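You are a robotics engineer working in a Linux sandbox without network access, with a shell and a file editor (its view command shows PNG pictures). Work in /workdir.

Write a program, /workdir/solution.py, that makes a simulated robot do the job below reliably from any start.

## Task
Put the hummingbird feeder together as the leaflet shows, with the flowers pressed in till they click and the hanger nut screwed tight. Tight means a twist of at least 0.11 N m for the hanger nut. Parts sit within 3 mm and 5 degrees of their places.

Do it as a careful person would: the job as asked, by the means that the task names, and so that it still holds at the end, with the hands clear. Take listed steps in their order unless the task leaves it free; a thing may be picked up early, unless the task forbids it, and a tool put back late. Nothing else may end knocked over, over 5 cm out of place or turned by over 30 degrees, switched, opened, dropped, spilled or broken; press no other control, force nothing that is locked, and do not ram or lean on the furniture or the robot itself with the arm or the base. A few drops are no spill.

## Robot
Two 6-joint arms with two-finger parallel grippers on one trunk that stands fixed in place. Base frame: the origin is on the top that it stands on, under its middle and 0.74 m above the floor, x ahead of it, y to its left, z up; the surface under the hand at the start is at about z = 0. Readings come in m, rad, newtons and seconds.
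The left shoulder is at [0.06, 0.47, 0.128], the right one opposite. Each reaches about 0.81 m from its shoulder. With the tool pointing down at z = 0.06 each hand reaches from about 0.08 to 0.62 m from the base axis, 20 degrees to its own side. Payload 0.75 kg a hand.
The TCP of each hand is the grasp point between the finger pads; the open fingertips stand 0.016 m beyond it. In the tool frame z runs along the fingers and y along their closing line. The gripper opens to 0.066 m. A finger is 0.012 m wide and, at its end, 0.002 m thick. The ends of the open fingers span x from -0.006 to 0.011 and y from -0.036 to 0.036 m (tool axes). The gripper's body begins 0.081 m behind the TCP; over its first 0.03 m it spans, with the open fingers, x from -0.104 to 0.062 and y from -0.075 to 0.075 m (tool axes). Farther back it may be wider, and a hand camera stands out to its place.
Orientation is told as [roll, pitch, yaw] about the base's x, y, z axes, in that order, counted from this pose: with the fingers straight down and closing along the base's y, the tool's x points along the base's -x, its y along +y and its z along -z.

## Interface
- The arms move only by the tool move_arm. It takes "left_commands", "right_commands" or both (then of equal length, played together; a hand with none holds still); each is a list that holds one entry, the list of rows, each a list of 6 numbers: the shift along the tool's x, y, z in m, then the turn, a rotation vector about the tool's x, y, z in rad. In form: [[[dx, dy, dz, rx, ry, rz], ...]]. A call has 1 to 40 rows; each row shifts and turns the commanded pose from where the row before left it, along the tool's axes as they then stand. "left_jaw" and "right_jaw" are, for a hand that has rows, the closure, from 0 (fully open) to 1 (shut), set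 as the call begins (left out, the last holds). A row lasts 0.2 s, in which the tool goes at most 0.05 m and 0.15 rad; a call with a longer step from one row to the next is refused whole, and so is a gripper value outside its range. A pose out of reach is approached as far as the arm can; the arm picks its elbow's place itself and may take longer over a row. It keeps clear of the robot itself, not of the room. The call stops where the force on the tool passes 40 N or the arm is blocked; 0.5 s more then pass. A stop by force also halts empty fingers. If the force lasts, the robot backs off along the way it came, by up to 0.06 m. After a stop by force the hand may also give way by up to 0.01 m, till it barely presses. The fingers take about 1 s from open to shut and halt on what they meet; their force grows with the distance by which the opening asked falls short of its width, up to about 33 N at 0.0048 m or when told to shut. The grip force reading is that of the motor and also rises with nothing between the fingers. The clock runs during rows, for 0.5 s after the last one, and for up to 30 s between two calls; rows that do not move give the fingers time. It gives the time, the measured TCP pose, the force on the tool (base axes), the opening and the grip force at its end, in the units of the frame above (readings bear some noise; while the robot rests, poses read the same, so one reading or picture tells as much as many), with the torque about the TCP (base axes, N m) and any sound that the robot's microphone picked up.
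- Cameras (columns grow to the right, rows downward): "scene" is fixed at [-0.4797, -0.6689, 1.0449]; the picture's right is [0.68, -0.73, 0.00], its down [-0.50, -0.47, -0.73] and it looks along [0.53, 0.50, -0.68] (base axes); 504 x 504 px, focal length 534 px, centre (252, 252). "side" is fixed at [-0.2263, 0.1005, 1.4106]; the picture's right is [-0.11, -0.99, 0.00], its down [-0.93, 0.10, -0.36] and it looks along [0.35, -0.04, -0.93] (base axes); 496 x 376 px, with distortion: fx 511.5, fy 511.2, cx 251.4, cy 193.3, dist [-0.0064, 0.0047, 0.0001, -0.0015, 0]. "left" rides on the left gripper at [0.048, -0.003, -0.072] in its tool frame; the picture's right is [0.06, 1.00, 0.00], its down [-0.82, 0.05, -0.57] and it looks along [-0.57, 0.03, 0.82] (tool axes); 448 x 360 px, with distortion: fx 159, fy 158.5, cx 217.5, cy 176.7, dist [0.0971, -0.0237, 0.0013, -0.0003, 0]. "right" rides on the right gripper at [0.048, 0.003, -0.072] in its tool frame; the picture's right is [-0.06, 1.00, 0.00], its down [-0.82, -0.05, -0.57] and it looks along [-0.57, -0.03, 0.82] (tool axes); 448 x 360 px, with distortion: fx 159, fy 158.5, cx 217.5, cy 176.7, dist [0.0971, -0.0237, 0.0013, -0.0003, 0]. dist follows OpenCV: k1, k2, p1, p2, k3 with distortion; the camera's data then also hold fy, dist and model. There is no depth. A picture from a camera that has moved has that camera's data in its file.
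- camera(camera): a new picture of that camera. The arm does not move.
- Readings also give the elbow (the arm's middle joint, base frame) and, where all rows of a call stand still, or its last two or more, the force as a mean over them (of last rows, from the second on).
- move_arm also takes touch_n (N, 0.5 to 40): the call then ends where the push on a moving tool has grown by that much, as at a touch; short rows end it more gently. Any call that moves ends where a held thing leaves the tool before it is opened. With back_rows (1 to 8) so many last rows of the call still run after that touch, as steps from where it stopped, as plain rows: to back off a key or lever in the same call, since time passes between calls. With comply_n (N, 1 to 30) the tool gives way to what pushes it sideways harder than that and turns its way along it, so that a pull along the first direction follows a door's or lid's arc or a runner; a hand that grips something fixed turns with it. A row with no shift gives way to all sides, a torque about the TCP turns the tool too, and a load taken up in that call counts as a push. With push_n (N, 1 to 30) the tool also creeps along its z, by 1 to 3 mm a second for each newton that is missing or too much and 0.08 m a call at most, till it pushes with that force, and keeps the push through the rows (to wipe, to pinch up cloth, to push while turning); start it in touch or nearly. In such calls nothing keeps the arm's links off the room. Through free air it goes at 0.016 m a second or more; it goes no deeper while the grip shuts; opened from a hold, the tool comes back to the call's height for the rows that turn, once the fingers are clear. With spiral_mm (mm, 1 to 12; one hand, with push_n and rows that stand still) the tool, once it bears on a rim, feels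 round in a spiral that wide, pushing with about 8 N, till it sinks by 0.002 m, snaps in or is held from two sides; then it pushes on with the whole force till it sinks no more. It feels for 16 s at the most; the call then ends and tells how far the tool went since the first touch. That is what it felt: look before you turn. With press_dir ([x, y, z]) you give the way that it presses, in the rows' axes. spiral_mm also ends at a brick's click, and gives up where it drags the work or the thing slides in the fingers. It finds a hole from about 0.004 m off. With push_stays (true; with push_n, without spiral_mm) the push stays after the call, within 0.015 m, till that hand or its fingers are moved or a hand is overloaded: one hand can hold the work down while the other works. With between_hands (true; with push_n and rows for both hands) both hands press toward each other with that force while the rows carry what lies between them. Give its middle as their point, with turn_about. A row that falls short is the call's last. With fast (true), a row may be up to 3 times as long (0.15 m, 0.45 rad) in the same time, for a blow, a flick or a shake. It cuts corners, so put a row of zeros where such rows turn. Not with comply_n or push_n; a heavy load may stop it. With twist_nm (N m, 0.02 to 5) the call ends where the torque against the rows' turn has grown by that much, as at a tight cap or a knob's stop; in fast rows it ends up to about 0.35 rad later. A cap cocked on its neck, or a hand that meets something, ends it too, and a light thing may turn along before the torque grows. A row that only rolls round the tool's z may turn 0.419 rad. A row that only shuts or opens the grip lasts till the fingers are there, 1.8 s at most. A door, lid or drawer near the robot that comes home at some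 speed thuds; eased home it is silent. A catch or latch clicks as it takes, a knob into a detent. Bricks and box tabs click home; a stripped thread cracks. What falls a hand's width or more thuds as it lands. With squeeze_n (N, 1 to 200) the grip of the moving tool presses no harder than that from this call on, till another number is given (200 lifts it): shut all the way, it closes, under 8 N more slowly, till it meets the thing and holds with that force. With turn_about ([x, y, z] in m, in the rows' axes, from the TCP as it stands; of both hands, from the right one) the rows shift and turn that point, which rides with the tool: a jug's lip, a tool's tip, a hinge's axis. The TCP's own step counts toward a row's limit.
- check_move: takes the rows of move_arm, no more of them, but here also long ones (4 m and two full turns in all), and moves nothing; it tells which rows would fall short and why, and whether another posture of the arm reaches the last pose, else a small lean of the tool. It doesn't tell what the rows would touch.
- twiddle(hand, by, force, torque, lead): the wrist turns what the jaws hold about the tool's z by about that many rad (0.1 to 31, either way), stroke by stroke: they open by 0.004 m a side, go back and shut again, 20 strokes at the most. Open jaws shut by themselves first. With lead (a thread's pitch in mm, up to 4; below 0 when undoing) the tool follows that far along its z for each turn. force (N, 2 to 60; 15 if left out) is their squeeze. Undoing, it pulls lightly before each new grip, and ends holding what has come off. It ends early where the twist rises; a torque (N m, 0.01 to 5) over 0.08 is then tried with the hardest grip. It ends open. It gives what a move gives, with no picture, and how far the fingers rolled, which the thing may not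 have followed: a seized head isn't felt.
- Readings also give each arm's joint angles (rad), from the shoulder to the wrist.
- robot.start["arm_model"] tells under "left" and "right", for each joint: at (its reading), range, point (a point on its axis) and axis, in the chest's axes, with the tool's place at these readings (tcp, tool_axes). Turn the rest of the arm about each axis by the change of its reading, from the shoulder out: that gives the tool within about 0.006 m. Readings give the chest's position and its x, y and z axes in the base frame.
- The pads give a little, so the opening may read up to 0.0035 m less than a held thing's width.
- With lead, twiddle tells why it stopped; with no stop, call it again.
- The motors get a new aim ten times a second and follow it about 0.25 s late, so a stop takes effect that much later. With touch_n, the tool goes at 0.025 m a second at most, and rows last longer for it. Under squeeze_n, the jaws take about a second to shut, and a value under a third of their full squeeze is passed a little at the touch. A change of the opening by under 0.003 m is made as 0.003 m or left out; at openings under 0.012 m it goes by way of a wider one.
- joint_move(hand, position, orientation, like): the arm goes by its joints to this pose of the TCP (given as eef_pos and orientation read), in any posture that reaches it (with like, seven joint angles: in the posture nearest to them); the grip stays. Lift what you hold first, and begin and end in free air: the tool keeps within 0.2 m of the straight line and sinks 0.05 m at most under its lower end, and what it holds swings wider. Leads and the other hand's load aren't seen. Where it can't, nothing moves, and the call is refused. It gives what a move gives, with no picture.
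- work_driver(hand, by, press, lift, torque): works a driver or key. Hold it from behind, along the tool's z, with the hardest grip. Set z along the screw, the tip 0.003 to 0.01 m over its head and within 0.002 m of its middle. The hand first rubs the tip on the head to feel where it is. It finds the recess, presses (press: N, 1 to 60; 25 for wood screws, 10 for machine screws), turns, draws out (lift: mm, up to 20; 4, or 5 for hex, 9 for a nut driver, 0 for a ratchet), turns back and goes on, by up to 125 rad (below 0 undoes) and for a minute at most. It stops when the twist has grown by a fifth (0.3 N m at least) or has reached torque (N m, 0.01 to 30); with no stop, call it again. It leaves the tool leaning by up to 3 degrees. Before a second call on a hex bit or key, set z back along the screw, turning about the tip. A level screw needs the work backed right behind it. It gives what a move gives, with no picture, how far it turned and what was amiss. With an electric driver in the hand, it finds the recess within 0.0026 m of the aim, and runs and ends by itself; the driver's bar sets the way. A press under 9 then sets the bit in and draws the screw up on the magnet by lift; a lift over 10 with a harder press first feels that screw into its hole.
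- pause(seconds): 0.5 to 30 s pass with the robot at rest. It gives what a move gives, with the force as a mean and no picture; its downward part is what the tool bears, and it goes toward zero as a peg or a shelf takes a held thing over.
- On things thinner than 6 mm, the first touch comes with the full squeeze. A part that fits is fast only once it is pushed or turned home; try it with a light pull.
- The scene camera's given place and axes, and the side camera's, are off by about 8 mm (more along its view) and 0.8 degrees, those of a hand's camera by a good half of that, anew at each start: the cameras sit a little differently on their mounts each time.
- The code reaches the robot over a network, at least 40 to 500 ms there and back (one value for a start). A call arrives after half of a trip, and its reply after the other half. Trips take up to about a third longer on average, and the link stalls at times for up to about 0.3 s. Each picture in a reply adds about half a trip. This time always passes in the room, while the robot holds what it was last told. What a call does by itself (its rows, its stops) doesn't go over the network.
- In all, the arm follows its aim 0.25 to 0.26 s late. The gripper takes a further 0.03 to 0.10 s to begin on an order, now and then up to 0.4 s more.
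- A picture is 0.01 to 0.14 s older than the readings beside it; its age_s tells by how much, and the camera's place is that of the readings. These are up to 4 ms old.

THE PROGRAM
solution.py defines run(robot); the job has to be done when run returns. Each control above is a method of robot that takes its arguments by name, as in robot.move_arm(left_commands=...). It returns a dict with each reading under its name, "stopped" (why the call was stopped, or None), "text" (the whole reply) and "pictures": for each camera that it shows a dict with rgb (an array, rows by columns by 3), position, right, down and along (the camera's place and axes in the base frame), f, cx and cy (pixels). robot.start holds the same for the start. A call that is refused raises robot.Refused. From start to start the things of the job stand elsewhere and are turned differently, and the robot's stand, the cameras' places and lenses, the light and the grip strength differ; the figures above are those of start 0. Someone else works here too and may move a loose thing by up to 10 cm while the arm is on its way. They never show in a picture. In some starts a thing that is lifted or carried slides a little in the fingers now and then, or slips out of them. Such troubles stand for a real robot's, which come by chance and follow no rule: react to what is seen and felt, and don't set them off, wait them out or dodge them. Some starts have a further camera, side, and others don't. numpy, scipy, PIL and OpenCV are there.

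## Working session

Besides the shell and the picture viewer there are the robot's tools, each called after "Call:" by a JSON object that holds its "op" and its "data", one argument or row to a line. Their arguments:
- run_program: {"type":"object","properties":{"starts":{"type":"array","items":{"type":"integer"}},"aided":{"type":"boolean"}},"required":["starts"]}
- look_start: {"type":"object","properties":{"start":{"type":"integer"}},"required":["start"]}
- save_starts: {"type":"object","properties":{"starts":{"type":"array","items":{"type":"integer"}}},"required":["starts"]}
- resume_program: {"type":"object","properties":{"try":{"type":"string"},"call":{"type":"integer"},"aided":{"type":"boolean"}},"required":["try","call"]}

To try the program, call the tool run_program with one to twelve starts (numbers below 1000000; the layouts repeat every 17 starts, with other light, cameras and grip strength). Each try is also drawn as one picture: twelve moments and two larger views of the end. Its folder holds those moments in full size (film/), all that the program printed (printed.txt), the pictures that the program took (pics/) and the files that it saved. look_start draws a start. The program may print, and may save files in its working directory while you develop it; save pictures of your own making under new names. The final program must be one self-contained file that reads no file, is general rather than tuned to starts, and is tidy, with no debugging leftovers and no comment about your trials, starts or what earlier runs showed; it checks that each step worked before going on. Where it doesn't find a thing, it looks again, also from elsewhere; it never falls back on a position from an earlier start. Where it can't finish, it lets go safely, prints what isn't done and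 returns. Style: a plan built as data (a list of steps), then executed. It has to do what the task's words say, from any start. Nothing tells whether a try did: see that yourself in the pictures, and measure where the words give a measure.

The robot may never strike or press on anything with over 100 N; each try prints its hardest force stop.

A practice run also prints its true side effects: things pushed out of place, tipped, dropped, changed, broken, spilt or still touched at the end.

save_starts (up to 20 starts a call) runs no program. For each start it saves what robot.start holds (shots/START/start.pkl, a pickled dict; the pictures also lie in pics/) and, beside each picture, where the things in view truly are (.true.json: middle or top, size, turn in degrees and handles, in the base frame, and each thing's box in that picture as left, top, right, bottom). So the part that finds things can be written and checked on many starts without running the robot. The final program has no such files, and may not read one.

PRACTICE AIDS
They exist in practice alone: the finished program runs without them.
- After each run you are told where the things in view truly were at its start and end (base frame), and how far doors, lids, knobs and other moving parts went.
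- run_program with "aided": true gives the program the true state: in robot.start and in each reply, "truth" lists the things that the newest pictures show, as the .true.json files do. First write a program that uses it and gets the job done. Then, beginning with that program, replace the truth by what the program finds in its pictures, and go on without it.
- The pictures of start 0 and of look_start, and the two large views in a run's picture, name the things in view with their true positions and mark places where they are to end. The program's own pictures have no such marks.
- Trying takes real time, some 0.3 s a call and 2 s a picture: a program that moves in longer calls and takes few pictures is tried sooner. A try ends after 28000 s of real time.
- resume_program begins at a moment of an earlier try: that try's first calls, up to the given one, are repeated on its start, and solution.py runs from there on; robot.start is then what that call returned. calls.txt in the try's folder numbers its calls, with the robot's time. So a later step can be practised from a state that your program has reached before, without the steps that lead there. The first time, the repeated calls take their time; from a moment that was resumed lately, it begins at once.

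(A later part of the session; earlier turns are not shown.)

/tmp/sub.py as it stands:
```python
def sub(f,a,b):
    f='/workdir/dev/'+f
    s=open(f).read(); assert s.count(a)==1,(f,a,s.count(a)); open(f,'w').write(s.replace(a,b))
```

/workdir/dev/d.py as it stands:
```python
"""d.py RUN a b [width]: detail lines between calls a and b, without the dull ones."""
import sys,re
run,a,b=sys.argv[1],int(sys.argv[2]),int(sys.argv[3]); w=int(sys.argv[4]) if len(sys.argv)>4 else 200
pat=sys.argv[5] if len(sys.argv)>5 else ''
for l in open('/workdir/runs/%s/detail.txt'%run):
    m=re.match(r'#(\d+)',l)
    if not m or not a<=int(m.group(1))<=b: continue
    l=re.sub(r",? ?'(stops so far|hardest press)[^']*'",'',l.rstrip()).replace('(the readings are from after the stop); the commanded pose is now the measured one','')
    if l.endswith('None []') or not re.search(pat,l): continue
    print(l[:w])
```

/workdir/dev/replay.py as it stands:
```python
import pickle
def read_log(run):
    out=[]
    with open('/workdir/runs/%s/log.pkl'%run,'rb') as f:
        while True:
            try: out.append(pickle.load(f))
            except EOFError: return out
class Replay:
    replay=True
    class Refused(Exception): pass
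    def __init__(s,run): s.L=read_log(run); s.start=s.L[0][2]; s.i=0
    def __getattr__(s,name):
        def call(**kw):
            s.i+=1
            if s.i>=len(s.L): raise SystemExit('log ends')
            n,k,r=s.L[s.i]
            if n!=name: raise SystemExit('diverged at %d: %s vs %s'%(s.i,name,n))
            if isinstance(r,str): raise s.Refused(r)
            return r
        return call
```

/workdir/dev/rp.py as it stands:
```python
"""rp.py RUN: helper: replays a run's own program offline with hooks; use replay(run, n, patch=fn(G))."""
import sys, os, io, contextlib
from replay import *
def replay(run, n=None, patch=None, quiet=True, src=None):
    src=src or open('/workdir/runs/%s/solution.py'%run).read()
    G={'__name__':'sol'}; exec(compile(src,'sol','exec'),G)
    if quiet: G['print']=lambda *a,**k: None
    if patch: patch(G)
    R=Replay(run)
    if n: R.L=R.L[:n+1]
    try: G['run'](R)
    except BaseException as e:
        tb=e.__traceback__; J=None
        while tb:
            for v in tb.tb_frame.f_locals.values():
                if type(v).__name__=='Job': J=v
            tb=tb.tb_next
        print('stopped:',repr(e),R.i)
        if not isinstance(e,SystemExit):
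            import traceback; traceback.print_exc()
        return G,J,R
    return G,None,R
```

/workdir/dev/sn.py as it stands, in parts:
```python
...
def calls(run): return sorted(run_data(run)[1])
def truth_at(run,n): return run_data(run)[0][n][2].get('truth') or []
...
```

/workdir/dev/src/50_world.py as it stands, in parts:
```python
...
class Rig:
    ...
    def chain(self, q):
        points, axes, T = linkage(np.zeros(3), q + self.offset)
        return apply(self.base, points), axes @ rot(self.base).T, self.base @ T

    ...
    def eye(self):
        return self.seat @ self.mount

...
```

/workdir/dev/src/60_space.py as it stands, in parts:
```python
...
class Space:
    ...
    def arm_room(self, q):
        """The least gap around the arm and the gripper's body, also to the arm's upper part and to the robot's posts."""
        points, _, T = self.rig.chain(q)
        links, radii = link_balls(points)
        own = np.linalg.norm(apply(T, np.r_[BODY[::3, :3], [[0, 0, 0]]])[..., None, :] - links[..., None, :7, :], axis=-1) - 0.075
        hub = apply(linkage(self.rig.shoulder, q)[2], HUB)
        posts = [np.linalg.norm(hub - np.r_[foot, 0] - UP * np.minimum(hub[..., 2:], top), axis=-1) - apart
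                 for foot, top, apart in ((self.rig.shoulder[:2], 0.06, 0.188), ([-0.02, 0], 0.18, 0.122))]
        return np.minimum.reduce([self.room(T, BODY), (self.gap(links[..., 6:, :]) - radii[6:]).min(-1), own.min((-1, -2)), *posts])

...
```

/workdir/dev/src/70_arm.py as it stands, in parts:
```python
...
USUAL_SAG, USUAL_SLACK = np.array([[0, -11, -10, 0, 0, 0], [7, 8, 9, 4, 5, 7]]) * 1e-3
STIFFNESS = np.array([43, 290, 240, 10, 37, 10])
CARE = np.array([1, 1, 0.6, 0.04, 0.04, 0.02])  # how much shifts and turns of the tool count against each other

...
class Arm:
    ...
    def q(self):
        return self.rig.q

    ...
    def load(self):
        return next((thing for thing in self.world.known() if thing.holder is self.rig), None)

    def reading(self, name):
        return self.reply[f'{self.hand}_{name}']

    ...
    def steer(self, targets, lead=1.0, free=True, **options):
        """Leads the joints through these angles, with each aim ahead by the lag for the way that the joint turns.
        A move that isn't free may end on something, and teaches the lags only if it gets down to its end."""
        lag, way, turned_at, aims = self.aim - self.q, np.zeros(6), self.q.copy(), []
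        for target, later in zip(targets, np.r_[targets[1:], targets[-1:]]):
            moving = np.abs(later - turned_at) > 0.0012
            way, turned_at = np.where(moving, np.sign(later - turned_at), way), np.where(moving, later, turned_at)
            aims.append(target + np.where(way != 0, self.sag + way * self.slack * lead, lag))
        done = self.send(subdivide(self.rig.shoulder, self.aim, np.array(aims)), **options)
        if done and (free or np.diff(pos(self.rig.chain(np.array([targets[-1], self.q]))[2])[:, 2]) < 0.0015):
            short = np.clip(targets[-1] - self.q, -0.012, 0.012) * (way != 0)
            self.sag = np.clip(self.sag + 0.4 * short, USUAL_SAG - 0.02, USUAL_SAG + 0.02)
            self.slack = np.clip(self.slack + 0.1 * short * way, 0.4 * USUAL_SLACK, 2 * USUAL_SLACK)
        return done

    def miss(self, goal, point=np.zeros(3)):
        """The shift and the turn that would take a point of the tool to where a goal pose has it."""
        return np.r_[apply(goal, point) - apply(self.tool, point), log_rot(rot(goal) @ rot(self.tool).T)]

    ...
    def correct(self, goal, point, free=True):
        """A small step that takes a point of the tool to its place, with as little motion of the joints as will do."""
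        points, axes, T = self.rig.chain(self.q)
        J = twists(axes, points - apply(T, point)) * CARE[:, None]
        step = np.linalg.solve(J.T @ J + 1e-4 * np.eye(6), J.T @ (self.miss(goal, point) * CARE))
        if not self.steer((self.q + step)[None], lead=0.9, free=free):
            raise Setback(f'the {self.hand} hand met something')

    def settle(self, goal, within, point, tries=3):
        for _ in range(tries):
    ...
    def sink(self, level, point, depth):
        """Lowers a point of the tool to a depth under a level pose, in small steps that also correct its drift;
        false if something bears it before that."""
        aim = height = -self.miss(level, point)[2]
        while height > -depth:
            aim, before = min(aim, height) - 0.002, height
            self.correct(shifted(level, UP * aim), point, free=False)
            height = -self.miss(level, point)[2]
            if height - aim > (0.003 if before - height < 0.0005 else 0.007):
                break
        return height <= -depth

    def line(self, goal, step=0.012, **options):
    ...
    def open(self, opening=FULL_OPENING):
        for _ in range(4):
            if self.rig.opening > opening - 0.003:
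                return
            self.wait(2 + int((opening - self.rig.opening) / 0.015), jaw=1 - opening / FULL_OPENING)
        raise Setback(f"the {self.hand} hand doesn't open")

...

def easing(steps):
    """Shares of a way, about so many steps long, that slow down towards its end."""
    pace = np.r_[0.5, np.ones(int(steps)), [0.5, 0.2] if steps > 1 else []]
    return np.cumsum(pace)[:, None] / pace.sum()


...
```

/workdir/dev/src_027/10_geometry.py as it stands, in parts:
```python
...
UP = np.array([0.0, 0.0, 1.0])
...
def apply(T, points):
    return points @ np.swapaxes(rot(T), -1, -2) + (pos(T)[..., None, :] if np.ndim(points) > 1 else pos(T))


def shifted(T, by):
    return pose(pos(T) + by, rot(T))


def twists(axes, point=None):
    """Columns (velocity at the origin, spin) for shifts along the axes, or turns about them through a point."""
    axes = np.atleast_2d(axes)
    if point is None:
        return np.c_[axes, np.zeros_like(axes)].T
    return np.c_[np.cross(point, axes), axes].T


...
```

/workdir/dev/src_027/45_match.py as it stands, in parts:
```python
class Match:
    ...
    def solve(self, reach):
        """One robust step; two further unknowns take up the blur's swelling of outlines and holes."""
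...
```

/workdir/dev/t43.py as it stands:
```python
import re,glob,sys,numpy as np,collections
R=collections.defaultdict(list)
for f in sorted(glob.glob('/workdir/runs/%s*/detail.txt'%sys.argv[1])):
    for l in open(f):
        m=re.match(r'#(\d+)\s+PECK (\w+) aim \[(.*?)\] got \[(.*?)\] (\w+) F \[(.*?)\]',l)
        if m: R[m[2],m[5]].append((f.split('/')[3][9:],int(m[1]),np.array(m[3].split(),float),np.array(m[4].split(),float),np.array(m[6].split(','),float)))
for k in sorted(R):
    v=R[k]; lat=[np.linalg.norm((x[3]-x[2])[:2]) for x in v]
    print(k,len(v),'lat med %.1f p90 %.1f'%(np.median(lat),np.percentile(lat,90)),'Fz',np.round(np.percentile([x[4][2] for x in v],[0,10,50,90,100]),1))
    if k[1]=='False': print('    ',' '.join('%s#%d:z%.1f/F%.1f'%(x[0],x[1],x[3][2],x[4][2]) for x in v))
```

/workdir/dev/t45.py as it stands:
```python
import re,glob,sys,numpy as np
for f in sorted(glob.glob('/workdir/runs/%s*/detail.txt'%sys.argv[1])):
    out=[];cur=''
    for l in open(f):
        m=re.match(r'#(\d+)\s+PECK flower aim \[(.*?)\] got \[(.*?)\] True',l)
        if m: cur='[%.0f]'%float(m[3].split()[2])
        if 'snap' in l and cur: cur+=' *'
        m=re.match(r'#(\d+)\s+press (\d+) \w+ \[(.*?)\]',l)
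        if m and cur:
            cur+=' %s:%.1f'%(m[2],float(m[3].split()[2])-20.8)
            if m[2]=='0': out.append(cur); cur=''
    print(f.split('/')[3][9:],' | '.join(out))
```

```bash
cd /workdir/dev; cp -r src src_030; python3 d.py 030_start1 590 680 230 | head -50; python3 t45.py 030 | tail -30; cat vv.py; python3 vv.py 030_start1 603,607,612,616
```

```text
#599 look right w55.6 ba0.60 sh0.92 mo0.74 nu0.90 MISS
#599 LEFT moat@basin p[  1.1   0.  160.4] tilt 0.5 az 162 spin -29.7 sup 0.74/0.97 TRUE [356, -137, 171] foot 0.16 tilt 0
#599 STEP put the ant moat on True t 837.2 real 67 cpu 2
#603 look right w55.6 nu1.00 MISS
#603 STUDY True nut@table p[  92.8 -243.6   12.9] tilt 90.4 az 87 spin 33.2 sup 1.00/1.00 TRUE [76, -239, 14] foot 0.0 tilt 90
#607 look right w49.6  MISS
#612 look right w49.6 nu0.62 MISS
#616 look right w49.6 nu0.80 MISS
#616 APPROACH nut@table p[  85.3 -236.3   13.2] tilt 91.8 az 11 spin 31.4 sup 0.80/1.00 TRUE [76, -239, 14] foot 0.0 tilt 90 right pitch 38 final False q [0.93 0.18 2.16 0.43 1.43 0.49]
#625 look right w26.9 nu0.71 MISS  nut@right p[ 8.7 -0.6 19.3] tilt 90.1 az 13 spin -15.2 sup 0.71/0.72 TRUE [76, -241, 58] foot 0.043 tilt 90
#628 look right w26.9 nu0.82 MISS  nut@right p[ 8.3 -0.4 19.7] tilt 1.0 az 8 spin -14.4 sup 0.82/0.44 TRUE [135, -89, 43] foot 0.024 tilt 177
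#637 look right w39.3 nu0.62 MISS
#637 PUT nut@table p[132.8 -95.5  15.3] tilt 93.6 az 70 spin 21.0 sup 0.68/1.00 TRUE [137, -89, 11] foot -0.013 tilt 119
#642 look left w49.5 fl0.78 MISS
#642 APPROACH nut@table p[140.2 -88.5  13.2] tilt 90.9 az 58 spin 5.1 sup 0.73/1.00 TRUE [137, -89, 11] foot -0.013 tilt 119 left pitch -49 final False q [-1.2   0.44  1.87 -1.41  0.56  1.89]
#649 look left w39.4  MISS
#649 SETBACK the nut wasn't gripped ['screw', 'bring', 'grip']
#653 look left w49.5 nu0.83 MISS
#653 APPROACH nut@table p[ 133.7 -101.4   13.6] tilt 105.2 az 59 spin 24.8 sup 0.83/1.00 TRUE [137, -90, 11] foot -0.013 tilt 119 left pitch 39 final False q [-1.17  0.49  1.66 -0.92  0.79 -1.57]
#659 look left w26.4 nu0.86 MISS  nut@left p[ 8.7  0.1 14.6] tilt 106.1 az 59 spin -26.0 sup 0.86/0.59 TRUE [137, -90, 52] foot 0.029 tilt 119
#662 look left w26.4 ba0.72 co0.88 nu0.82 fl0.64 fl0.86 MISS  nut@left p[11.  -0.1 10.9] tilt 102.0 az 60 spin 32.0 sup 0.82/0.57 TRUE [255, -7, 61] foot 0.04 tilt 102
#665 look left w26.4 ba0.75 nu0.87 fl0.83 fl0.78 MISS  nut@left p[11.2 -0.1 10.5] tilt 90.2 az 60 spin 31.7 sup 0.87/0.57 TRUE [255, -7, 59] foot 0.045 tilt 90
#671 look left w39.3 ba0.69 co0.64 nu0.81 fl0.85 fl0.71 MISS
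#671 PUT nut@table p[250.3 -16.   13.7] tilt 91.3 az 59 spin 7.8 sup 0.81/1.00 TRUE [254, -6, 14] foot -0.003 tilt 90
#675 look left w49.3 ba0.68 nu0.98 fl0.60 fl0.93 MISS
#675 APPROACH nut@table p[250.2 -16.1  13.8] tilt 90.3 az 59 spin 5.7 sup 0.98/1.00 TRUE [254, -6, 14] foot -0.003 tilt 90 left pitch 42 final False q [-0.87  0.48  1.68 -0.9   0.96 -1.37]
1 [6] * 7:-0.8 0:-0.8 | [29] 7:-0.3 0:0.1 | [6] * 0:-0.4 | [6] * 7:-0.1 0:-0.1 | [5] * 7:-0.1 0:1.0
12 [5] * 7:-1.0 0:-0.9 | [4] * 0:-0.8 | [4] * 7:-1.0 0:-0.3 | [6] 7:-0.8 * 12:-1.4 0:-0.8 | [5] * 7:-0.8 0:-0.6
16 [5] * 0:-1.2 | [4] * 7:-0.5 0:-0.6 | [4] * 7:-0.6 0:-0.6 | [24] 7:0.2 0:0.9 | [5] 7:0.4 12:0.6 17:0.6 22:1.2 0:2.0
2 [5] 7:-0.4 12:-0.6 17:-0.5 22:-0.7 28:-0.4 0:0.5 | [5] * 7:-1.2 0:-1.1 | [6] * 0:0.3 | [5] * 7:-1.0 0:-0.8 | [5] * 7:-0.3 0:0.0
20 [29] * 7:-0.9 0:-0.8 | [3] * 0:-1.2 | [4] * 7:-0.1 0:-0.2 | [3] * 7:-0.9 0:-0.9 | [4] * 7:-1.2 0:-0.8
24 [11] * 7:-0.6 0:-0.3 | [5] * 0:-1.2 | [5] * 7:0.0 0:-0.2 | [3] * 7:-1.9 0:-1.6 | [15] 7:9.5 0:9.6
25 [4] * 0:-0.5 | [4] * 7:-1.5 0:-1.2 | [5] * 7:-1.5 0:-1.4 | [5] * 0:0.0 | [3] * 7:-1.8 0:-1.5
28 [4] * 7:-0.9 0:-0.7 | [5] 7:-1.1 12:-1.0 17:-1.1 22:-0.8 0:0.1 | [4] * 7:-1.8 0:-1.2 | [4] * 7:-0.5 0:-0.2 | [5] * 7:1.1 0:1.6
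32 [4] * 0:0.2 | [4] * 0:-0.8 | [5] * 7:-1.1 0:-0.8 | [6] * 0:-0.3 | [7] 7:5.6 12:5.5 17:5.6 22:5.5 28:5.2 0:5.0
5 [5] * 7:-1.4 0:-1.0 | [3] * 7:-2.0 0:-1.6 | [4] * 7:-2.0 0:-1.2 | [6] * 7:-0.6 0:-0.5 | [5] * 7:-1.7 0:-1.7
6 [4] * 7:-0.9 0:-0.2 | [5] * 0:-0.4 | [6] * 0:-1.5 | [4] * 0:-0.8 | [6] * 0:0.8
9 [4] * 0:-0.2 | [5] * 7:0.1 0:0.6 | [4] * 7:-0.9 0:-0.5 | [3] * 7:-0.6 0:-0.2 | [5] * 7:-0.5 0:0.2
"""vv.py RUN n,n,n [x0,y0,x1,y1 (half-size px)] [zoom] [cols]: overlay crops into /tmp/a.png"""
import sys, glob, cv2, numpy as np
from common import grid
run=glob.glob('/workdir/runs/%s*'%sys.argv[1])[0]; box=eval(sys.argv[3]) if len(sys.argv)>3 else (0,0,448,260); k=float(sys.argv[4]) if len(sys.argv)>4 else 1
ims=[]
for n in sys.argv[2].split(','):
    a=cv2.imread(glob.glob(run+'/v%04d_*.jpg'%int(n))[0])[2*box[1]:2*box[3],2*box[0]:2*box[2]]
    a=cv2.resize(a,None,fx=k,fy=k,interpolation=cv2.INTER_CUBIC if k>1 else cv2.INTER_AREA); cv2.putText(a,n,(3,16),0,.6,(255,255,255),2); ims.append(a)
cv2.imwrite('/tmp/a.png',grid(ims,int(sys.argv[5]) if len(sys.argv)>5 else 2))Traceback (most recent call last):
  File "/workdir/dev/vv.py", line 7, in <module>
    a=cv2.imread(glob.glob(run+'/v%04d_*.jpg'%int(n))[0])[2*box[1]:2*box[3],2*box[0]:2*box[2]]
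                 ~~~~~~~~~~~~~~~~~~~~~~~~~~~~~~~~~~~~^^^
IndexError: list index out of range
```

View /tmp/a.png

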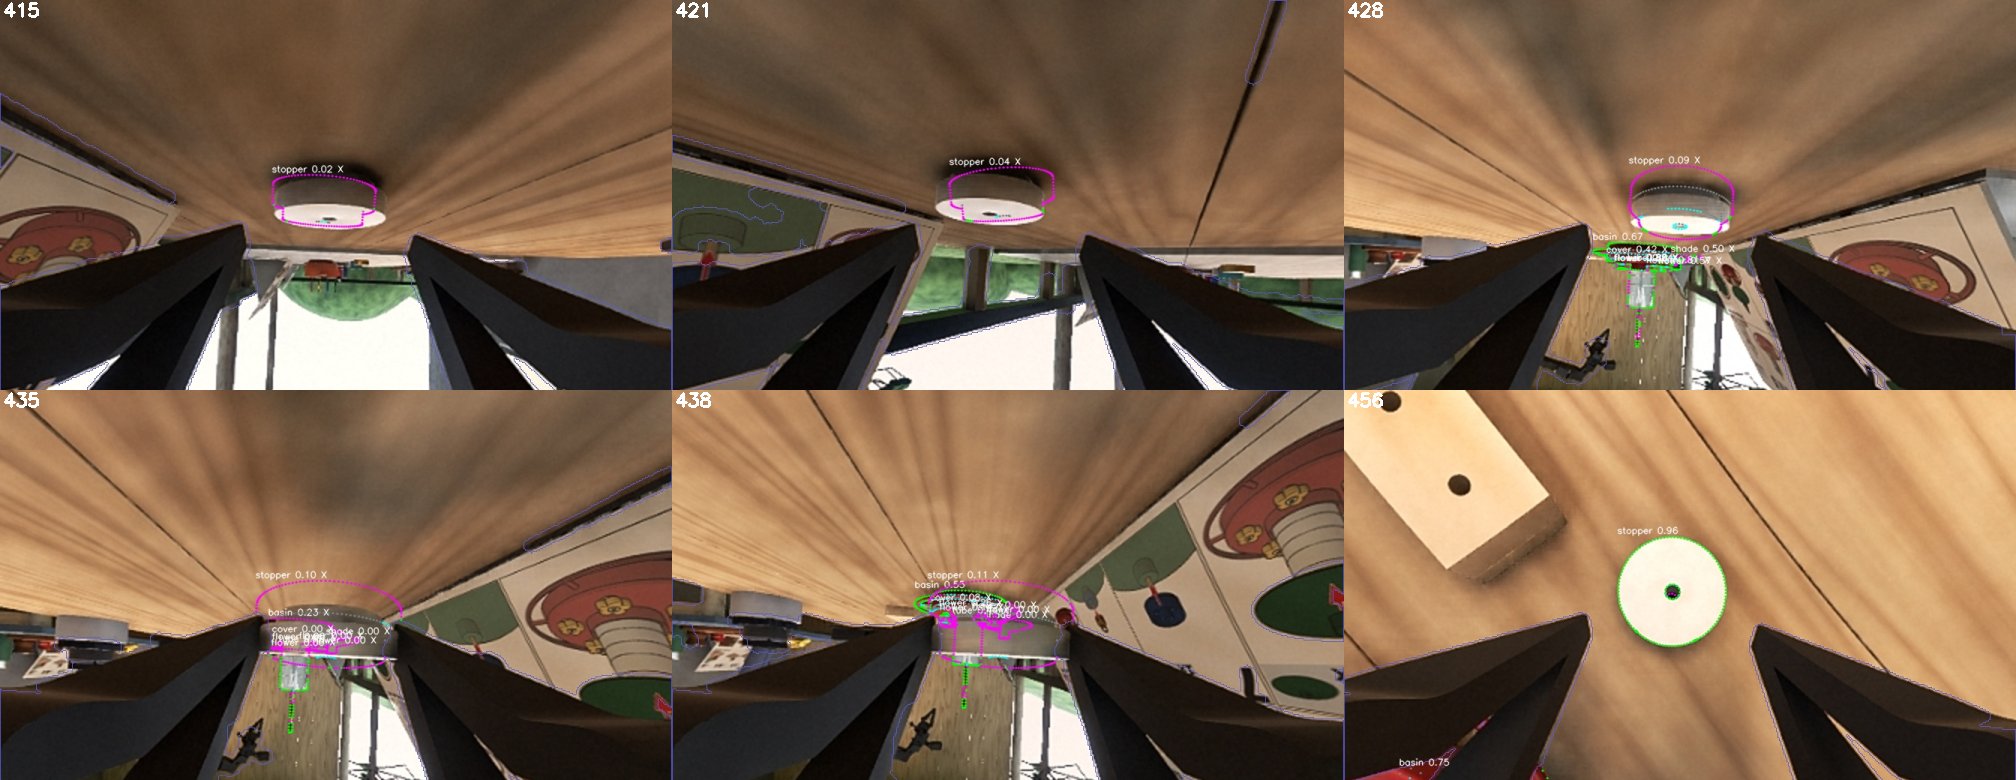

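```bash
cd /workdir/dev; sed -i "s|run=glob.glob('/workdir/runs/%s\*'%sys.argv\[1\])\[0\]|run=sorted(glob.glob('/workdir/runs/%s*'%sys.argv[1]),key=len)[0]|" vv.py; python3 vv.py 030_start1 603,607,612,616,625,637 "(130,60,320,220)" 1.6 3
```

```text
(no output)
```

View /tmp/a.png

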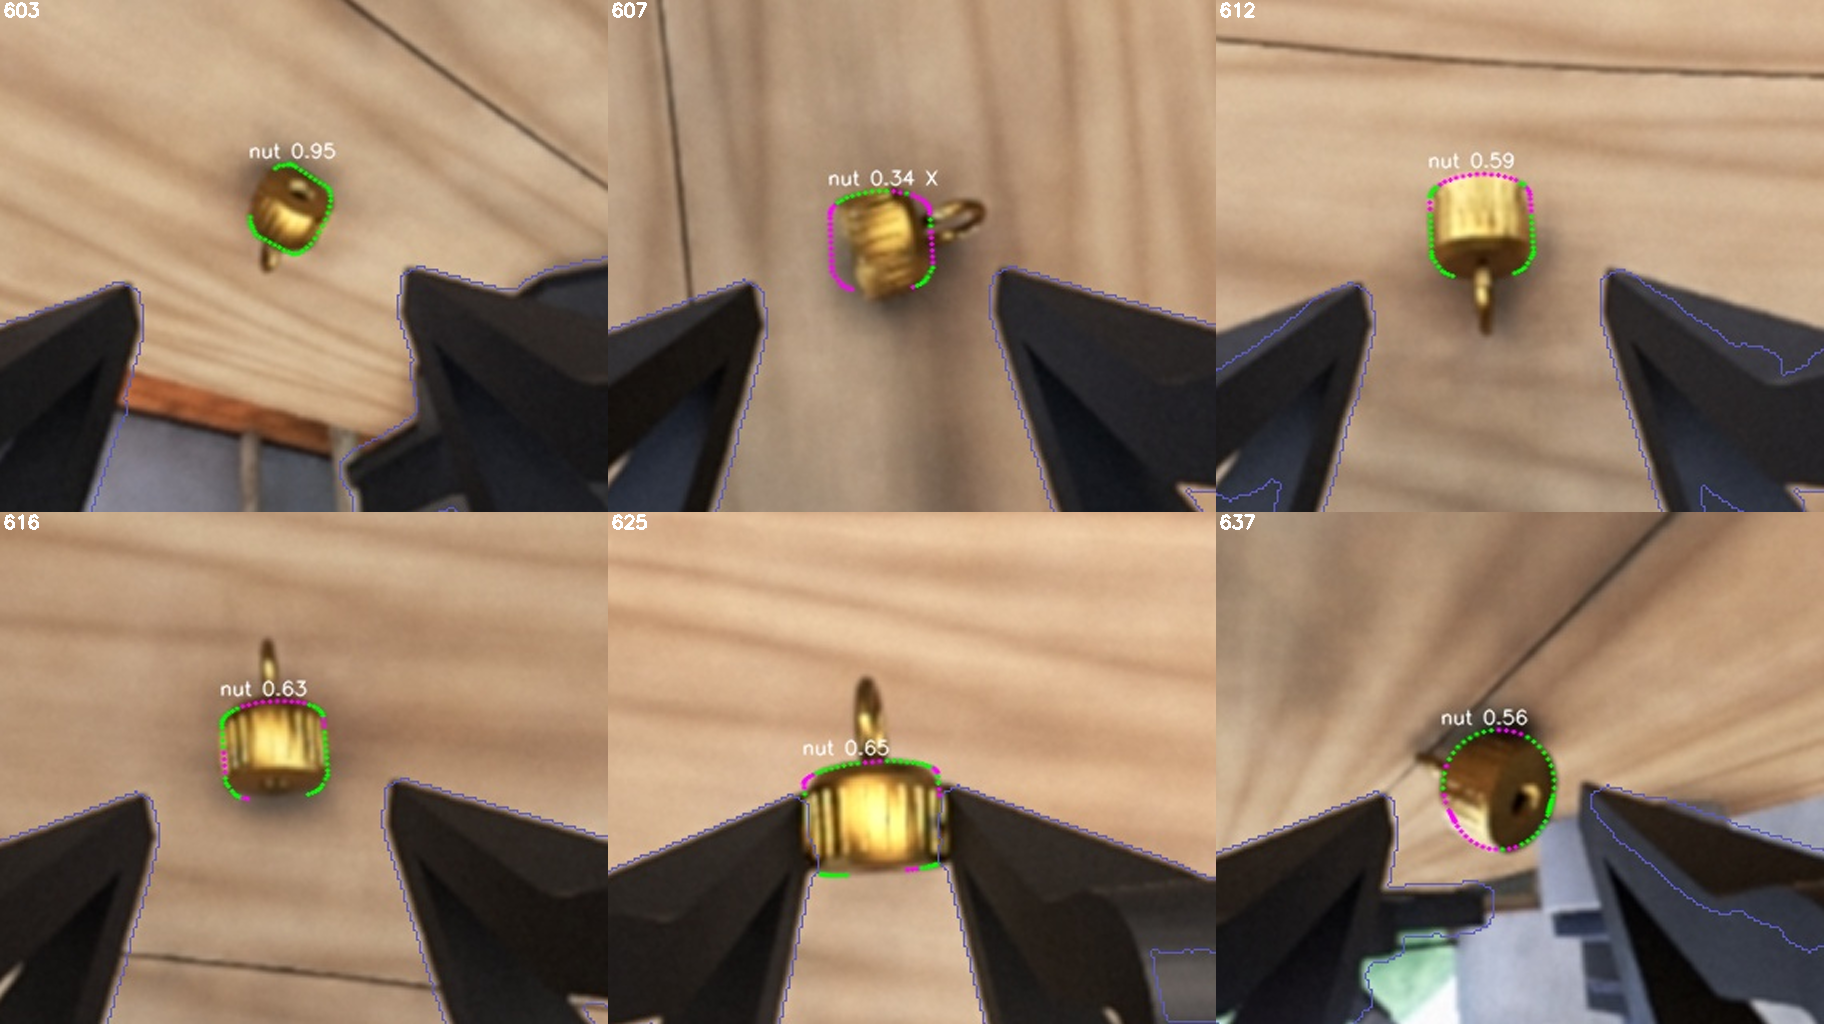

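```bash
cd /workdir/dev; cat src/40_picture.py; cat viz.py | head -60; ls /workdir/runs | tr '\n' ' '; ls /workdir/runs/*/snaps.pkl | wc -l; cat mksnaps.py
```

```text
# ---------------------------------------------------------------- pictures

TABLE_LOW, TABLE_HIGH = np.array([-0.08, -0.62]), np.array([0.7, 0.62])


def ramp(x, low, high):
    return np.clip((x - low) / np.subtract(high, low, dtype=np.float32), 0, 1)


def sample(image, uv):
    flat = np.ascontiguousarray(uv, np.float32).reshape(-1, uv.shape[-2], 2)
    out = cv2.remap(image, flat, None, cv2.INTER_LINEAR, borderMode=cv2.BORDER_REPLICATE)
    return out.reshape(uv.shape[:-1] + image.shape[2:])


def disc(size):
    return cv2.getStructuringElement(cv2.MORPH_ELLIPSE, (size, size))


def on_table(P):
    return ((P[..., :2] > TABLE_LOW) & (P[..., :2] < TABLE_HIGH)).all(-1)


def at_height(camera, rays, z):
    """Where rays in the camera's frame meet a level plane; those that miss it land far off."""
    rays = rays @ rot(camera).T
    return pos(camera) + rays * ((z - pos(camera)[2]) / np.minimum(rays[..., 2:], -1e-3))


def told_pose(data):
    return pose(data['position'], Rotation.from_matrix(np.array([data['right'], data['down'], data['along']]).T).as_matrix())


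class Lens:
    """A camera's optics, and the table's tint as that camera renders it."""

    def __init__(self, data):
        self.size = np.array(data['rgb'].shape[1::-1])
        self.focal = np.array([data['f'], data.get('fy', data['f'])], float)
        self.centre = np.array([data['cx'], data['cy']], float)
        self.dist = np.array(data.get('dist', np.zeros(5)), float)
        self.grid = self.rays(np.dstack(np.meshgrid(*(np.arange(0, n, 4) for n in self.size))))
        self.tints = []

    def project(self, X):
        """Pixels of points in the camera's frame; those outside the lens's field land far off."""
        x, y = (np.clip(X[..., k] / np.maximum(X[..., 2], 1e-6), -9, 9) for k in (0, 1))
        r2 = np.minimum(x * x + y * y, 3.6)
        k1, k2, p1, p2, k3 = self.dist
        gain = 1 + r2 * (k1 + r2 * (k2 + r2 * k3))
        bent = np.stack([x * gain + 2 * p1 * x * y + p2 * (r2 + 2 * x * x), y * gain + p1 * (r2 + 2 * y * y) + 2 * p2 * x * y], -1)
        return bent * self.focal + self.centre

    def slopes(self, X):
        """How the pixels move with the points."""
        return np.stack([self.project(X + step) - self.project(X - step) for step in np.eye(3) * 1e-5], -1) / 2e-5

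    def rays(self, uv):
        uv = np.asarray(uv, float)
        flat = np.concatenate([(uv - self.centre) / self.focal, np.ones(uv.shape[:-1] + (1,))], -1)
        for _ in range(10):
            flat[..., :2] += 0.85 * (uv - self.project(flat)) / self.focal
        return unit(flat)

    def inside(self, uv, margin=3):
        return ((uv >= margin) & (uv <= self.size - 1 - margin)).all(-1)


class Picture:
    """A picture with a map for each part colour, judged against the table's, and a map of what the robot hides."""

    def __init__(self, rgb, lens, camera):
        self.rgb, self.lens = rgb.astype(np.float32), lens
        soft = cv2.GaussianBlur(self.rgb, (0, 0), 0.6)
        wood = self.wood(soft, camera)
        r, g, b = np.moveaxis(np.log(soft * (np.mean(wood) / wood) + 0.07 * np.mean(wood)), -1, 0).astype(np.float32)
        warm, gold = r - g, g - b
        self.light = np.log(soft.mean(-1) / np.mean(wood) + 0.02).astype(np.float32)
        self.pale, self.rust = -gold - warm, warm - 0.25 * self.light
        lit = ramp(self.light, -2.2, -1.5)
        self.maps = {
            RED: ramp(warm, 0.12, 0.5) * ramp(warm - gold, 0.1, 0.5) * lit,
            YELLOW: ramp(gold, 0.12, 0.5) * ramp(gold - warm, 0.05, 0.4) * lit,
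            BRASS: ramp(gold, 0.08, 0.38) * ramp(gold + 0.5 * warm, 0.05, 0.3) * ramp(gold - 0.3 * warm, 0.0, 0.15) * lit,
            GREEN: ramp(-warm, 0.2, 0.45) * ramp(gold - 0.6 * warm, -0.02, 0.18) * lit,
            BLUE: ramp(-warm, 0.2, 0.45) * ramp(-gold, 0.35, 0.65),
            WHITE: ramp(self.pale, 0.15, 0.4) * ramp(self.light, -0.35, 0.1) * ramp(warm, -0.6, -0.45),
            CLEAR: ramp(self.pale, 0.05, 0.35) * ramp(self.light, -0.45, -0.05) * ramp(warm, -0.6, -0.45),
            MIRROR: np.ones_like(warm),
        }
        self.blocked = self.robot_mask()

    def wood(self, soft, camera):
        pixels = soft[::4, ::4][on_table(at_height(camera, self.lens.grid, 0.0))]
        pixels = pixels[(pixels.max(1) > 70) & (pixels.max(1) < 250)]
        tint = -np.diff(np.log(pixels + 1), axis=1)
        usual = np.median(self.lens.tints, 0) if self.lens.tints else np.array([0.22, 0.33])
        for window in (0.12, 0.08) if self.lens.tints else (0.3, 0.15, 0.08):
            alike = (np.abs(tint - usual) < window).all(1)
            if alike.sum() < 300:
                return 130 * np.exp([usual[0], 0, -usual[1]])
            usual = np.median(tint[alike], 0)
        self.lens.tints.append(usual)
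        return np.median(pixels[alike, 1]) * np.exp([usual[0], 0, -usual[1]])

    def robot_mask(self):
        """The robot is what is dark, without colour and reaches in from the picture's border."""
        r, g, b = np.moveaxis(cv2.GaussianBlur(self.rgb, (0, 0), 1.0), -1, 0)
        dark = (np.maximum.reduce([r, g, b]) < 64) & (b < 1.6 * r + 7) & (g < 1.35 * r + 7) & (r < 1.6 * g + 7) & (g < 2 * b + 7)
        labels = cv2.connectedComponents(cv2.morphologyEx(dark.astype(np.uint8), cv2.MORPH_OPEN, disc(5)))[1]
        rim = np.r_[labels[0], labels[-1], labels[:, 0], labels[:, -1]]
        return cv2.dilate(np.isin(labels, rim[rim > 0]).astype(np.uint8), disc(7)).astype(np.float32)

    def toned(self, colour, where):
        """Whether a patch as a whole has the colour's tone: yellow or brass, clear plastic or pale wood."""
        rust, pale, light = (np.median(values[where]) for values in (self.rust, self.pale, self.light))
        return {YELLOW: rust < 0.1, BRASS: rust > 0.07, CLEAR: pale > 0.25, WHITE: pale > 0.27 and light > 0.25}.get(colour, True)

    def free(self, uv):
        return self.lens.inside(uv) & (sample(self.blocked, uv) < 0.3)

    def find_edges(self, uv, normal, kind, hue, reach):
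        """How far along each normal the picture's edge lies, and how clear it is (0 where none is found)."""
        steps = np.arange(-2 * reach - 6, 2 * reach + 6.5) / 2
        line = uv[:, None] + normal[:, None] * steps[:, None]
        side = normal[:, None, ::-1] * [0.8, -0.8]
        colour = (sample(self.rgb, line) + sample(self.rgb, line + side) + sample(self.rgb, line - side)) / 3
        slope = colour[:, 2:] - colour[:, :-2]
        strength = np.linalg.norm(slope, axis=-1)[:, 3:-3]
        contrast = strength / (np.linalg.norm(colour[:, 4:-4], axis=-1) + 40)
        inner, outer = np.zeros((2,) + strength.shape)
        for h in np.unique(hue):
            score = sample(self.maps[h], line[hue == h])
            inner[hue == h] = np.maximum.reduce([score[:, :-8], score[:, 1:-7], score[:, 2:-6]])
            outer[hue == h] = np.minimum(score[:, 7:-1], score[:, 8:])
        gate = np.select([((kind == OUTLINE) & (hue != MIRROR))[:, None], kind[:, None] == HOLE],
                         [ramp(inner - outer, 0.1, 0.6), (slope.sum(-1)[:, 3:-3] > 0) * ramp(outer, 0.05, 0.4)],
                         ramp(inner, 0.15, 0.5))
        steps = steps[5:-5]
        peak = (strength[:, 1:-1] >= strength[:, :-2]) & (strength[:, 1:-1] > strength[:, 2:])
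        merit = (gate * ramp(contrast, 0.015, 0.14) * (1 + contrast))[:, 1:-1] * peak
        best = np.argmax(merit * np.exp(-0.5 * (steps / (0.6 * reach + 0.5)) ** 2), 1)
        rows = np.arange(len(uv))
        before, at, after = (strength[rows, best + k] for k in range(3))
        offset = steps[best] + np.clip(0.25 * (before - after) / np.minimum(before - 2 * at + after, -1e-6), -0.25, 0.25)
        return offset, np.minimum(merit[rows, best], 1) * self.free(uv + normal * offset[:, None])


def draw(W,rig,pic,k=2,only=None,box=None):
    im=cv2.resize(pic.rgb.astype(np.uint8),None,fx=k,fy=k,interpolation=cv2.INTER_CUBIC)
    cs,_=cv2.findContours(cv2.resize(pic.blocked.astype(np.uint8),None,fx=k,fy=k,interpolation=0),cv2.RETR_LIST,cv2.CHAIN_APPROX_NONE); cv2.drawContours(im,cs,-1,(90,90,200),1)
    for t in W.known():
        if only and t.kind not in only: continue
        T=inv(rig.camera())@t.world()
        if apply(T,t.shape.middle)[2]<0.01: continue
        m=Match(pic,t.shape,T,np.zeros((6,6)),W.in_front(rig,t))
        if not m.lay_out(): continue
        m.measure(2)
        for v,kd,o,c in zip(m.uv,m.kind,m.offset,m.clear):
            ok=c>.25 and abs(o)<1
            cv2.circle(im,(int(((v[0]+.5)*k-.5)*16),int(((v[1]+.5)*k-.5)*16)),14,((0,255,0) if kd<=1 else (0,255,255)) if ok else (255,0,255) if kd<=1 else (128,128,128),-1,cv2.LINE_AA,4)
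        u=m.uv.min(0)*k; cv2.putText(im,'%s %.2f%s'%(t.kind,m.support,'' if t.match else ' X'),(int(u[0]),int(u[1])-3),0,.4,(255,255,255),1,cv2.LINE_AA)
    return im
NAME={'feeder basin':'basin','feeder cover':'cover','nectar tube':'tube','tube stopper':'stopper','rain shade':'shade','ant moat':'moat','feeding flower':'flower','hanger nut':'nut'}
def compare(W,tr):
    out=[]
    for t in W.known():
        c=[o for o in tr if NAME.get(o['name'])==t.kind]
        if not c: continue
        p=apply(t.world(),UP*t.shape.height/2); o=min(c,key=lambda o:np.linalg.norm(p-o['centre']))
        out.append('%s%s %s tilt %.0f/%d n%d%s'%(t.kind,'' if t.holder is None else '*',np.round((p-o['centre'])*1e3,1),angle_between(axis_of(t.world()),UP)/DEG,o['tilt'],t.sightings,' MISS' if t.misses else ''))
    return '; '.join(out)
002_start0 003_start0 004_start0 006_start0 006_start1 006_start11 006_start6 007_start0 007_start6 008_start0 009_start0 010_start0 011_start0 012_start0 013_start0 014_start0 015_start0 016_start0 017_start0 018_start0 019_start0 020_start0 021_start0 022_start0 023_start0 024_start0 025_start0 026_start0 026_start2 026_start3 026_start4 027_start1 027_start10 027_start11 027_start12 027_start13 027_start14 027_start15 027_start5 027_start6 027_start7 027_start8 027_start9 028_start0 028_start1 029_start0 029_start1 030_start1 030_start12 030_start16 030_start2 030_start20 030_start24 030_start25 030_start28 030_start32 030_start5 030_start6 030_start9 16
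from rp import *
import pickle,sys,io,contextlib,types
for run in sys.argv[1:]:
    S={}
    def patch(G):
        A=G['Arm']; snap=A.snap
        def s(a):
            d=snap(a); S[a.robot.n]=(a.hand,G['freeze'](types.SimpleNamespace(world=a.world))); return d
        A.snap=s
    with contextlib.redirect_stdout(io.StringIO()): replay(run,107 if run=='026_start2' else 330 if run in('027_start6',) else None,patch)
    pickle.dump(S,open('/workdir/runs/%s/snaps.pkl'%run,'wb')); print(run,len(S),flush=True)
```

```bash
cd /workdir/dev; cat rp.py; (nohup python3 mksnaps.py 030_start1 030_start2 030_start5 030_start6 030_start9 030_start12 > o1.txt 2>&1 &) ; (nohup python3 mksnaps.py 030_start16 030_start20 030_start24 030_start25 030_start28 030_start32 > o2.txt 2>&1 &); python3 -c "
from sn import *
print([o for o in truth_at('027_start1',calls('027_start1')[3]) if 'nut' in o['name']])
import json
print([o for o in json.load(open('/workdir/shots/1/pics/000_scene.true.json')) if 'nut' in str(o)])
" 2>&1 | tail -5; ls /workdir/shots | head -3
```

```text
"""rp.py RUN: helper: replays a run's own program offline with hooks; use replay(run, n, patch=fn(G))."""
import sys, os, io, contextlib
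from replay import *
def replay(run, n=None, patch=None, quiet=True, src=None):
    src=src or open('/workdir/runs/%s/solution.py'%run).read()
    G={'__name__':'sol'}; exec(compile(src,'sol','exec'),G)
    if quiet: G['print']=lambda *a,**k: None
    if patch: patch(G)
    R=Replay(run)
    if n: R.L=R.L[:n+1]
    try: G['run'](R)
    except BaseException as e:
        tb=e.__traceback__; J=None
        while tb:
            for v in tb.tb_frame.f_locals.values():
                if type(v).__name__=='Job': J=v
            tb=tb.tb_next
        print('stopped:',repr(e),R.i)
        if not isinstance(e,SystemExit):
            import traceback; traceback.print_exc()
        return G,J,R
    return G,None,R
[{'name': 'hanger nut', 'centre': [0.076, -0.239, 0.014], 'size': [0.028, 0.028, 0.037], 'yaw': -168.0, 'tilt': 90, 'foot_top_z': [0.0, 0.028]}]
[]
0
1
10
```

```bash
cd /workdir/dev; cat > e.py <<'EOF'
from sub import sub
A='src/70_arm.py'
sub(A,'''        lag, way, turned_at, aims = self.aim - self.q, np.zeros(6), self.q.copy(), []
''','''        lag = np.clip(self.aim - self.q, self.sag - self.slack, self.sag + self.slack)
        way, turned_at, aims = np.zeros(6), self.q.copy(), []
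''')
sub(A,'''        """A small step that takes a point of the tool to its place, with as little motion of the joints as will do."""
        points, axes, T = self.rig.chain(self.q)
        J = twists(axes, points - apply(T, point)) * CARE[:, None]
        step = np.linalg.solve(J.T @ J + 1e-4 * np.eye(6), J.T @ (self.miss(goal, point) * CARE))
''','''        """A small step that takes a point of the tool to its place, with as little motion of the joints as will do.
        The elbow moves in jerks, so it keeps still unless it has more than a jerk to go."""
        points, axes, T = self.rig.chain(self.q)
        J = twists(axes, points - apply(T, point)) * CARE[:, None]
        step = damped(J, self.miss(goal, point) * CARE)
        if abs(step[ELBOW]) < 0.02:
            step = damped(J * (np.arange(6) != ELBOW), self.miss(goal, point) * CARE)
''')
sub(A,'''        false if something bears it before that."""
        aim = height = -self.miss(level, point)[2]
        while height > -depth:
            aim, before = min(aim, height) - 0.002, height
            self.correct(shifted(level, UP * aim), point, free=False)
            height = -self.miss(level, point)[2]
            if height - aim > (0.003 if before - height < 0.0005 else 0.007):
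                break
        return height <= -depth
''','''        gives the pose in which something began to bear it, if anything did."""
        aim = height = lowest = -self.miss(level, point)[2]
        touch, least = self.tool, self.reading('force')[2]
        while height > -depth:
            aim = min(aim, height) - 0.002
            self.correct(shifted(level, UP * aim), point, free=False)
            height, force = -self.miss(level, point)[2], self.reading('force')[2]
            if height < lowest - 0.0007 and height - aim < 0.012:
                lowest, touch, least = height, self.tool, min(least, force)
            elif force > max(4.5, least + 1.5) or height - aim > 0.009:
                return touch
        return None
''')
sub(A,'''def easing(steps):''','''def damped(J, wanted):
    return np.linalg.solve(J.T @ J + 1e-4 * np.eye(6), J.T @ wanted)


def easing(steps):''')
sub(A,'''STIFFNESS = np.array([43, 290, 240, 10, 37, 10])
''','''STIFFNESS, ELBOW = np.array([43, 290, 240, 10, 37, 10]), 2
''')
sub('src/60_space.py','([-0.02, 0], 0.18, 0.122)','([-0.02, 0], 0.3, 0.122)')
EOF
python3 e.py; cat aims.py; python3 t43.py 030 | cut -c1-600
```

```text
"""aims(run): list of (n, hand, aim before, aim after, q before, q after, rows, force, time)"""
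from sn import *
from replay import read_log
def aims(run):
    L=[x for x in read_log(run) if not isinstance(x[2],str)]; S=L[0][2]; out=[]
    sh={h:np.round(np.add(S['arm_model'][h]['point'][1],S['chest position']),3) for h in HANDS}
    A={h:None for h in HANDS}; Q={h:read_joints(S,h) for h in HANDS}
    for n,(name,kw,r) in enumerate(L):
        if name=='joint_move':
            h=kw['hand']; T=pose(np.array(kw['position']),Rotation.from_euler('xyz',kw['orientation']).as_matrix()@TOOL_DOWN.T)
            Q[h]=solve_joints(sh[h],read_tool(r,h),read_joints(r,h)); A[h]=solve_joints(sh[h],T,Q[h])
        if name!='move_arm': continue
        h='left' if 'left_commands' in kw else 'right'; rows=np.array(kw[h+'_commands'][0]); q=solve_joints(sh[h],read_tool(r,h),read_joints(r,h))
        if A[h] is not None:
            T=linkage(sh[h],A[h])[2]
            for row in rows: T=T@pose(row[:3],exp_rot(row[3:]))
            a=solve_joints(sh[h],T,q)
            out.append((n,h,A[h],a,Q[h],q,len(rows),np.array(r[h+'_force']),r['time'])); A[h]=a
            if r['stopped'] or 'out of reach' in r['text']: A[h]=None
        Q[h]=q
    return out
if __name__=='__main__':
    import sys
    np.set_printoptions(precision=1,suppress=True,linewidth=220,formatter={'float':lambda v:'%6.1f'%v})
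    for n,h,a0,a,q0,q,k,F,t in aims(sys.argv[1]):
        if int(sys.argv[2])<=n<=int(sys.argv[3]): print(n,h[0],'%2d'%k,'%.1f'%t,'pull',(a-q0)*1e3,'moved',(q-q0)*1e3,'lag',(a-q)*1e3,'Fz',F[2])
('cover', 'False') 13 lat med 1.0 p90 1.6 Fz [-2.3  1.1  5.6  9.3 10.9]
     1#80:z177.0/F-2.3 16#85:z151.1/F6.4 16#90:z151.3/F7.8 16#109:z5.9/F4.8 20#80:z150.6/F4.8 24#82:z149.4/F5.0 24#86:z154.0/F2.0 24#95:z149.7/F9.4 24#103:z151.9/F0.9 32#84:z152.0/F10.9 9#80:z151.3/F6.4 9#85:z151.2/F5.6 9#90:z150.9/F8.9
('cover', 'True') 36 lat med 0.5 p90 1.2 Fz [-0.3  0.4  1.2  2.2  2.8]
('flower', 'False') 60 lat med 1.2 p90 2.1 Fz [-0.7  0.5  5.4  8.9 11.8]
     1#199:z13.0/F1.3 1#203:z13.0/F2.2 1#205:z17.0/F-0.1 1#212:z22.2/F1.6 1#215:z27.7/F0.7 1#218:z36.3/F0.9 1#342:z11.2/F9.7 1#346:z11.1/F10.0 1#353:z11.3/F8.8 12#322:z11.4/F5.4 16#177:z11.9/F6.0 16#181:z11.8/F6.5 16#254:z8.9/F2.1 16#258:z12.5/F1.3 16#260:z18.2/F0.0 16#266:z30.5/F0.1 16#269:z32.6/F2.7 20#129:z16.8/F1.5 20#133:z16.7/F1.4 20#137:z20.0/F2.0 20#143:z26.5/F0.5 20#147:z29.0/F-0.7 20#150:z35.1/F1.0 20#204:z10.8/F5.2 20#209:z10.6/F5.3 20#215:z10.8/F4.6 20#319:z11.1/F5.7 24#154:z8.8/F2.5 24#157:z12.0/F6.9 24#159:z17.4/F-0.6 24#323:z9.9/F7.9 24#328:z10.1/F7.4 24#334:z10.2/F7.3 24#343:z9
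('flower', 'True') 60 lat med 0.7 p90 1.6 Fz [-0.9  0.5  1.6  2.4  3.2]
('moat', 'False') 1 lat med 0.6 p90 0.6 Fz [2.8 2.8 2.8 2.8 2.8]
     28#528:z13.2/F2.8
('moat', 'True') 20 lat med 0.4 p90 1.0 Fz [-0.6  0.3  1.8  2.7  3. ]
('nut', 'False') 10 lat med 0.6 p90 1.0 Fz [ 1.3  3.8  9.  11.2 11.2]
     1#722:z7.8/F9.8 12#605:z8.3/F4.1 16#835:z7.2/F5.9 2#590:z16.7/F11.2 20#633:z9.0/F8.1 20#641:z4.5/F1.3 25#598:z7.9/F9.8 28#623:z8.6/F9.9 5#617:z7.2/F11.2 9#638:z8.4/F4.5
('nut', 'True') 9 lat med 0.5 p90 1.4 Fz [1.  1.3 2.3 3.7 5.5]
('shade', 'True') 20 lat med 0.6 p90 0.9 Fz [0.5 0.6 1.6 2.1 2.4]
('stopper', 'False') 15 lat med 1.0 p90 1.2 Fz [-1.2  0.6  6.1  8.6  9.7]
     1#450:z17.8/F0.0 1#452:z26.5/F-1.2 16#493:z4.9/F6.2 16#499:z4.7/F7.6 16#505:z4.6/F6.1 16#515:z3.4/F5.3 16#521:z3.4/F9.7 16#527:z3.3/F4.3 16#537:z2.7/F6.5 16#544:z2.7/F8.7 16#550:z3.2/F6.6 16#560:z2.3/F4.7 16#567:z2.4/F5.0 16#575:z2.0/F8.5 6#364:z65.0/F1.6
('stopper', 'True') 35 lat med 0.4 p90 0.8 Fz [-0.8  0.8  2.   3.   5.1]
('tube', 'False') 2 lat med 1.9 p90 2.7 Fz [-0.5  0.1  2.6  5.1  5.7]
     1#406:z13.4/F5.7 5#367:z21.7/F-0.5
('tube', 'True') 10 lat med 0.8 p90 1.4 Fz [1.  1.2 1.5 1.9 2. ]
```

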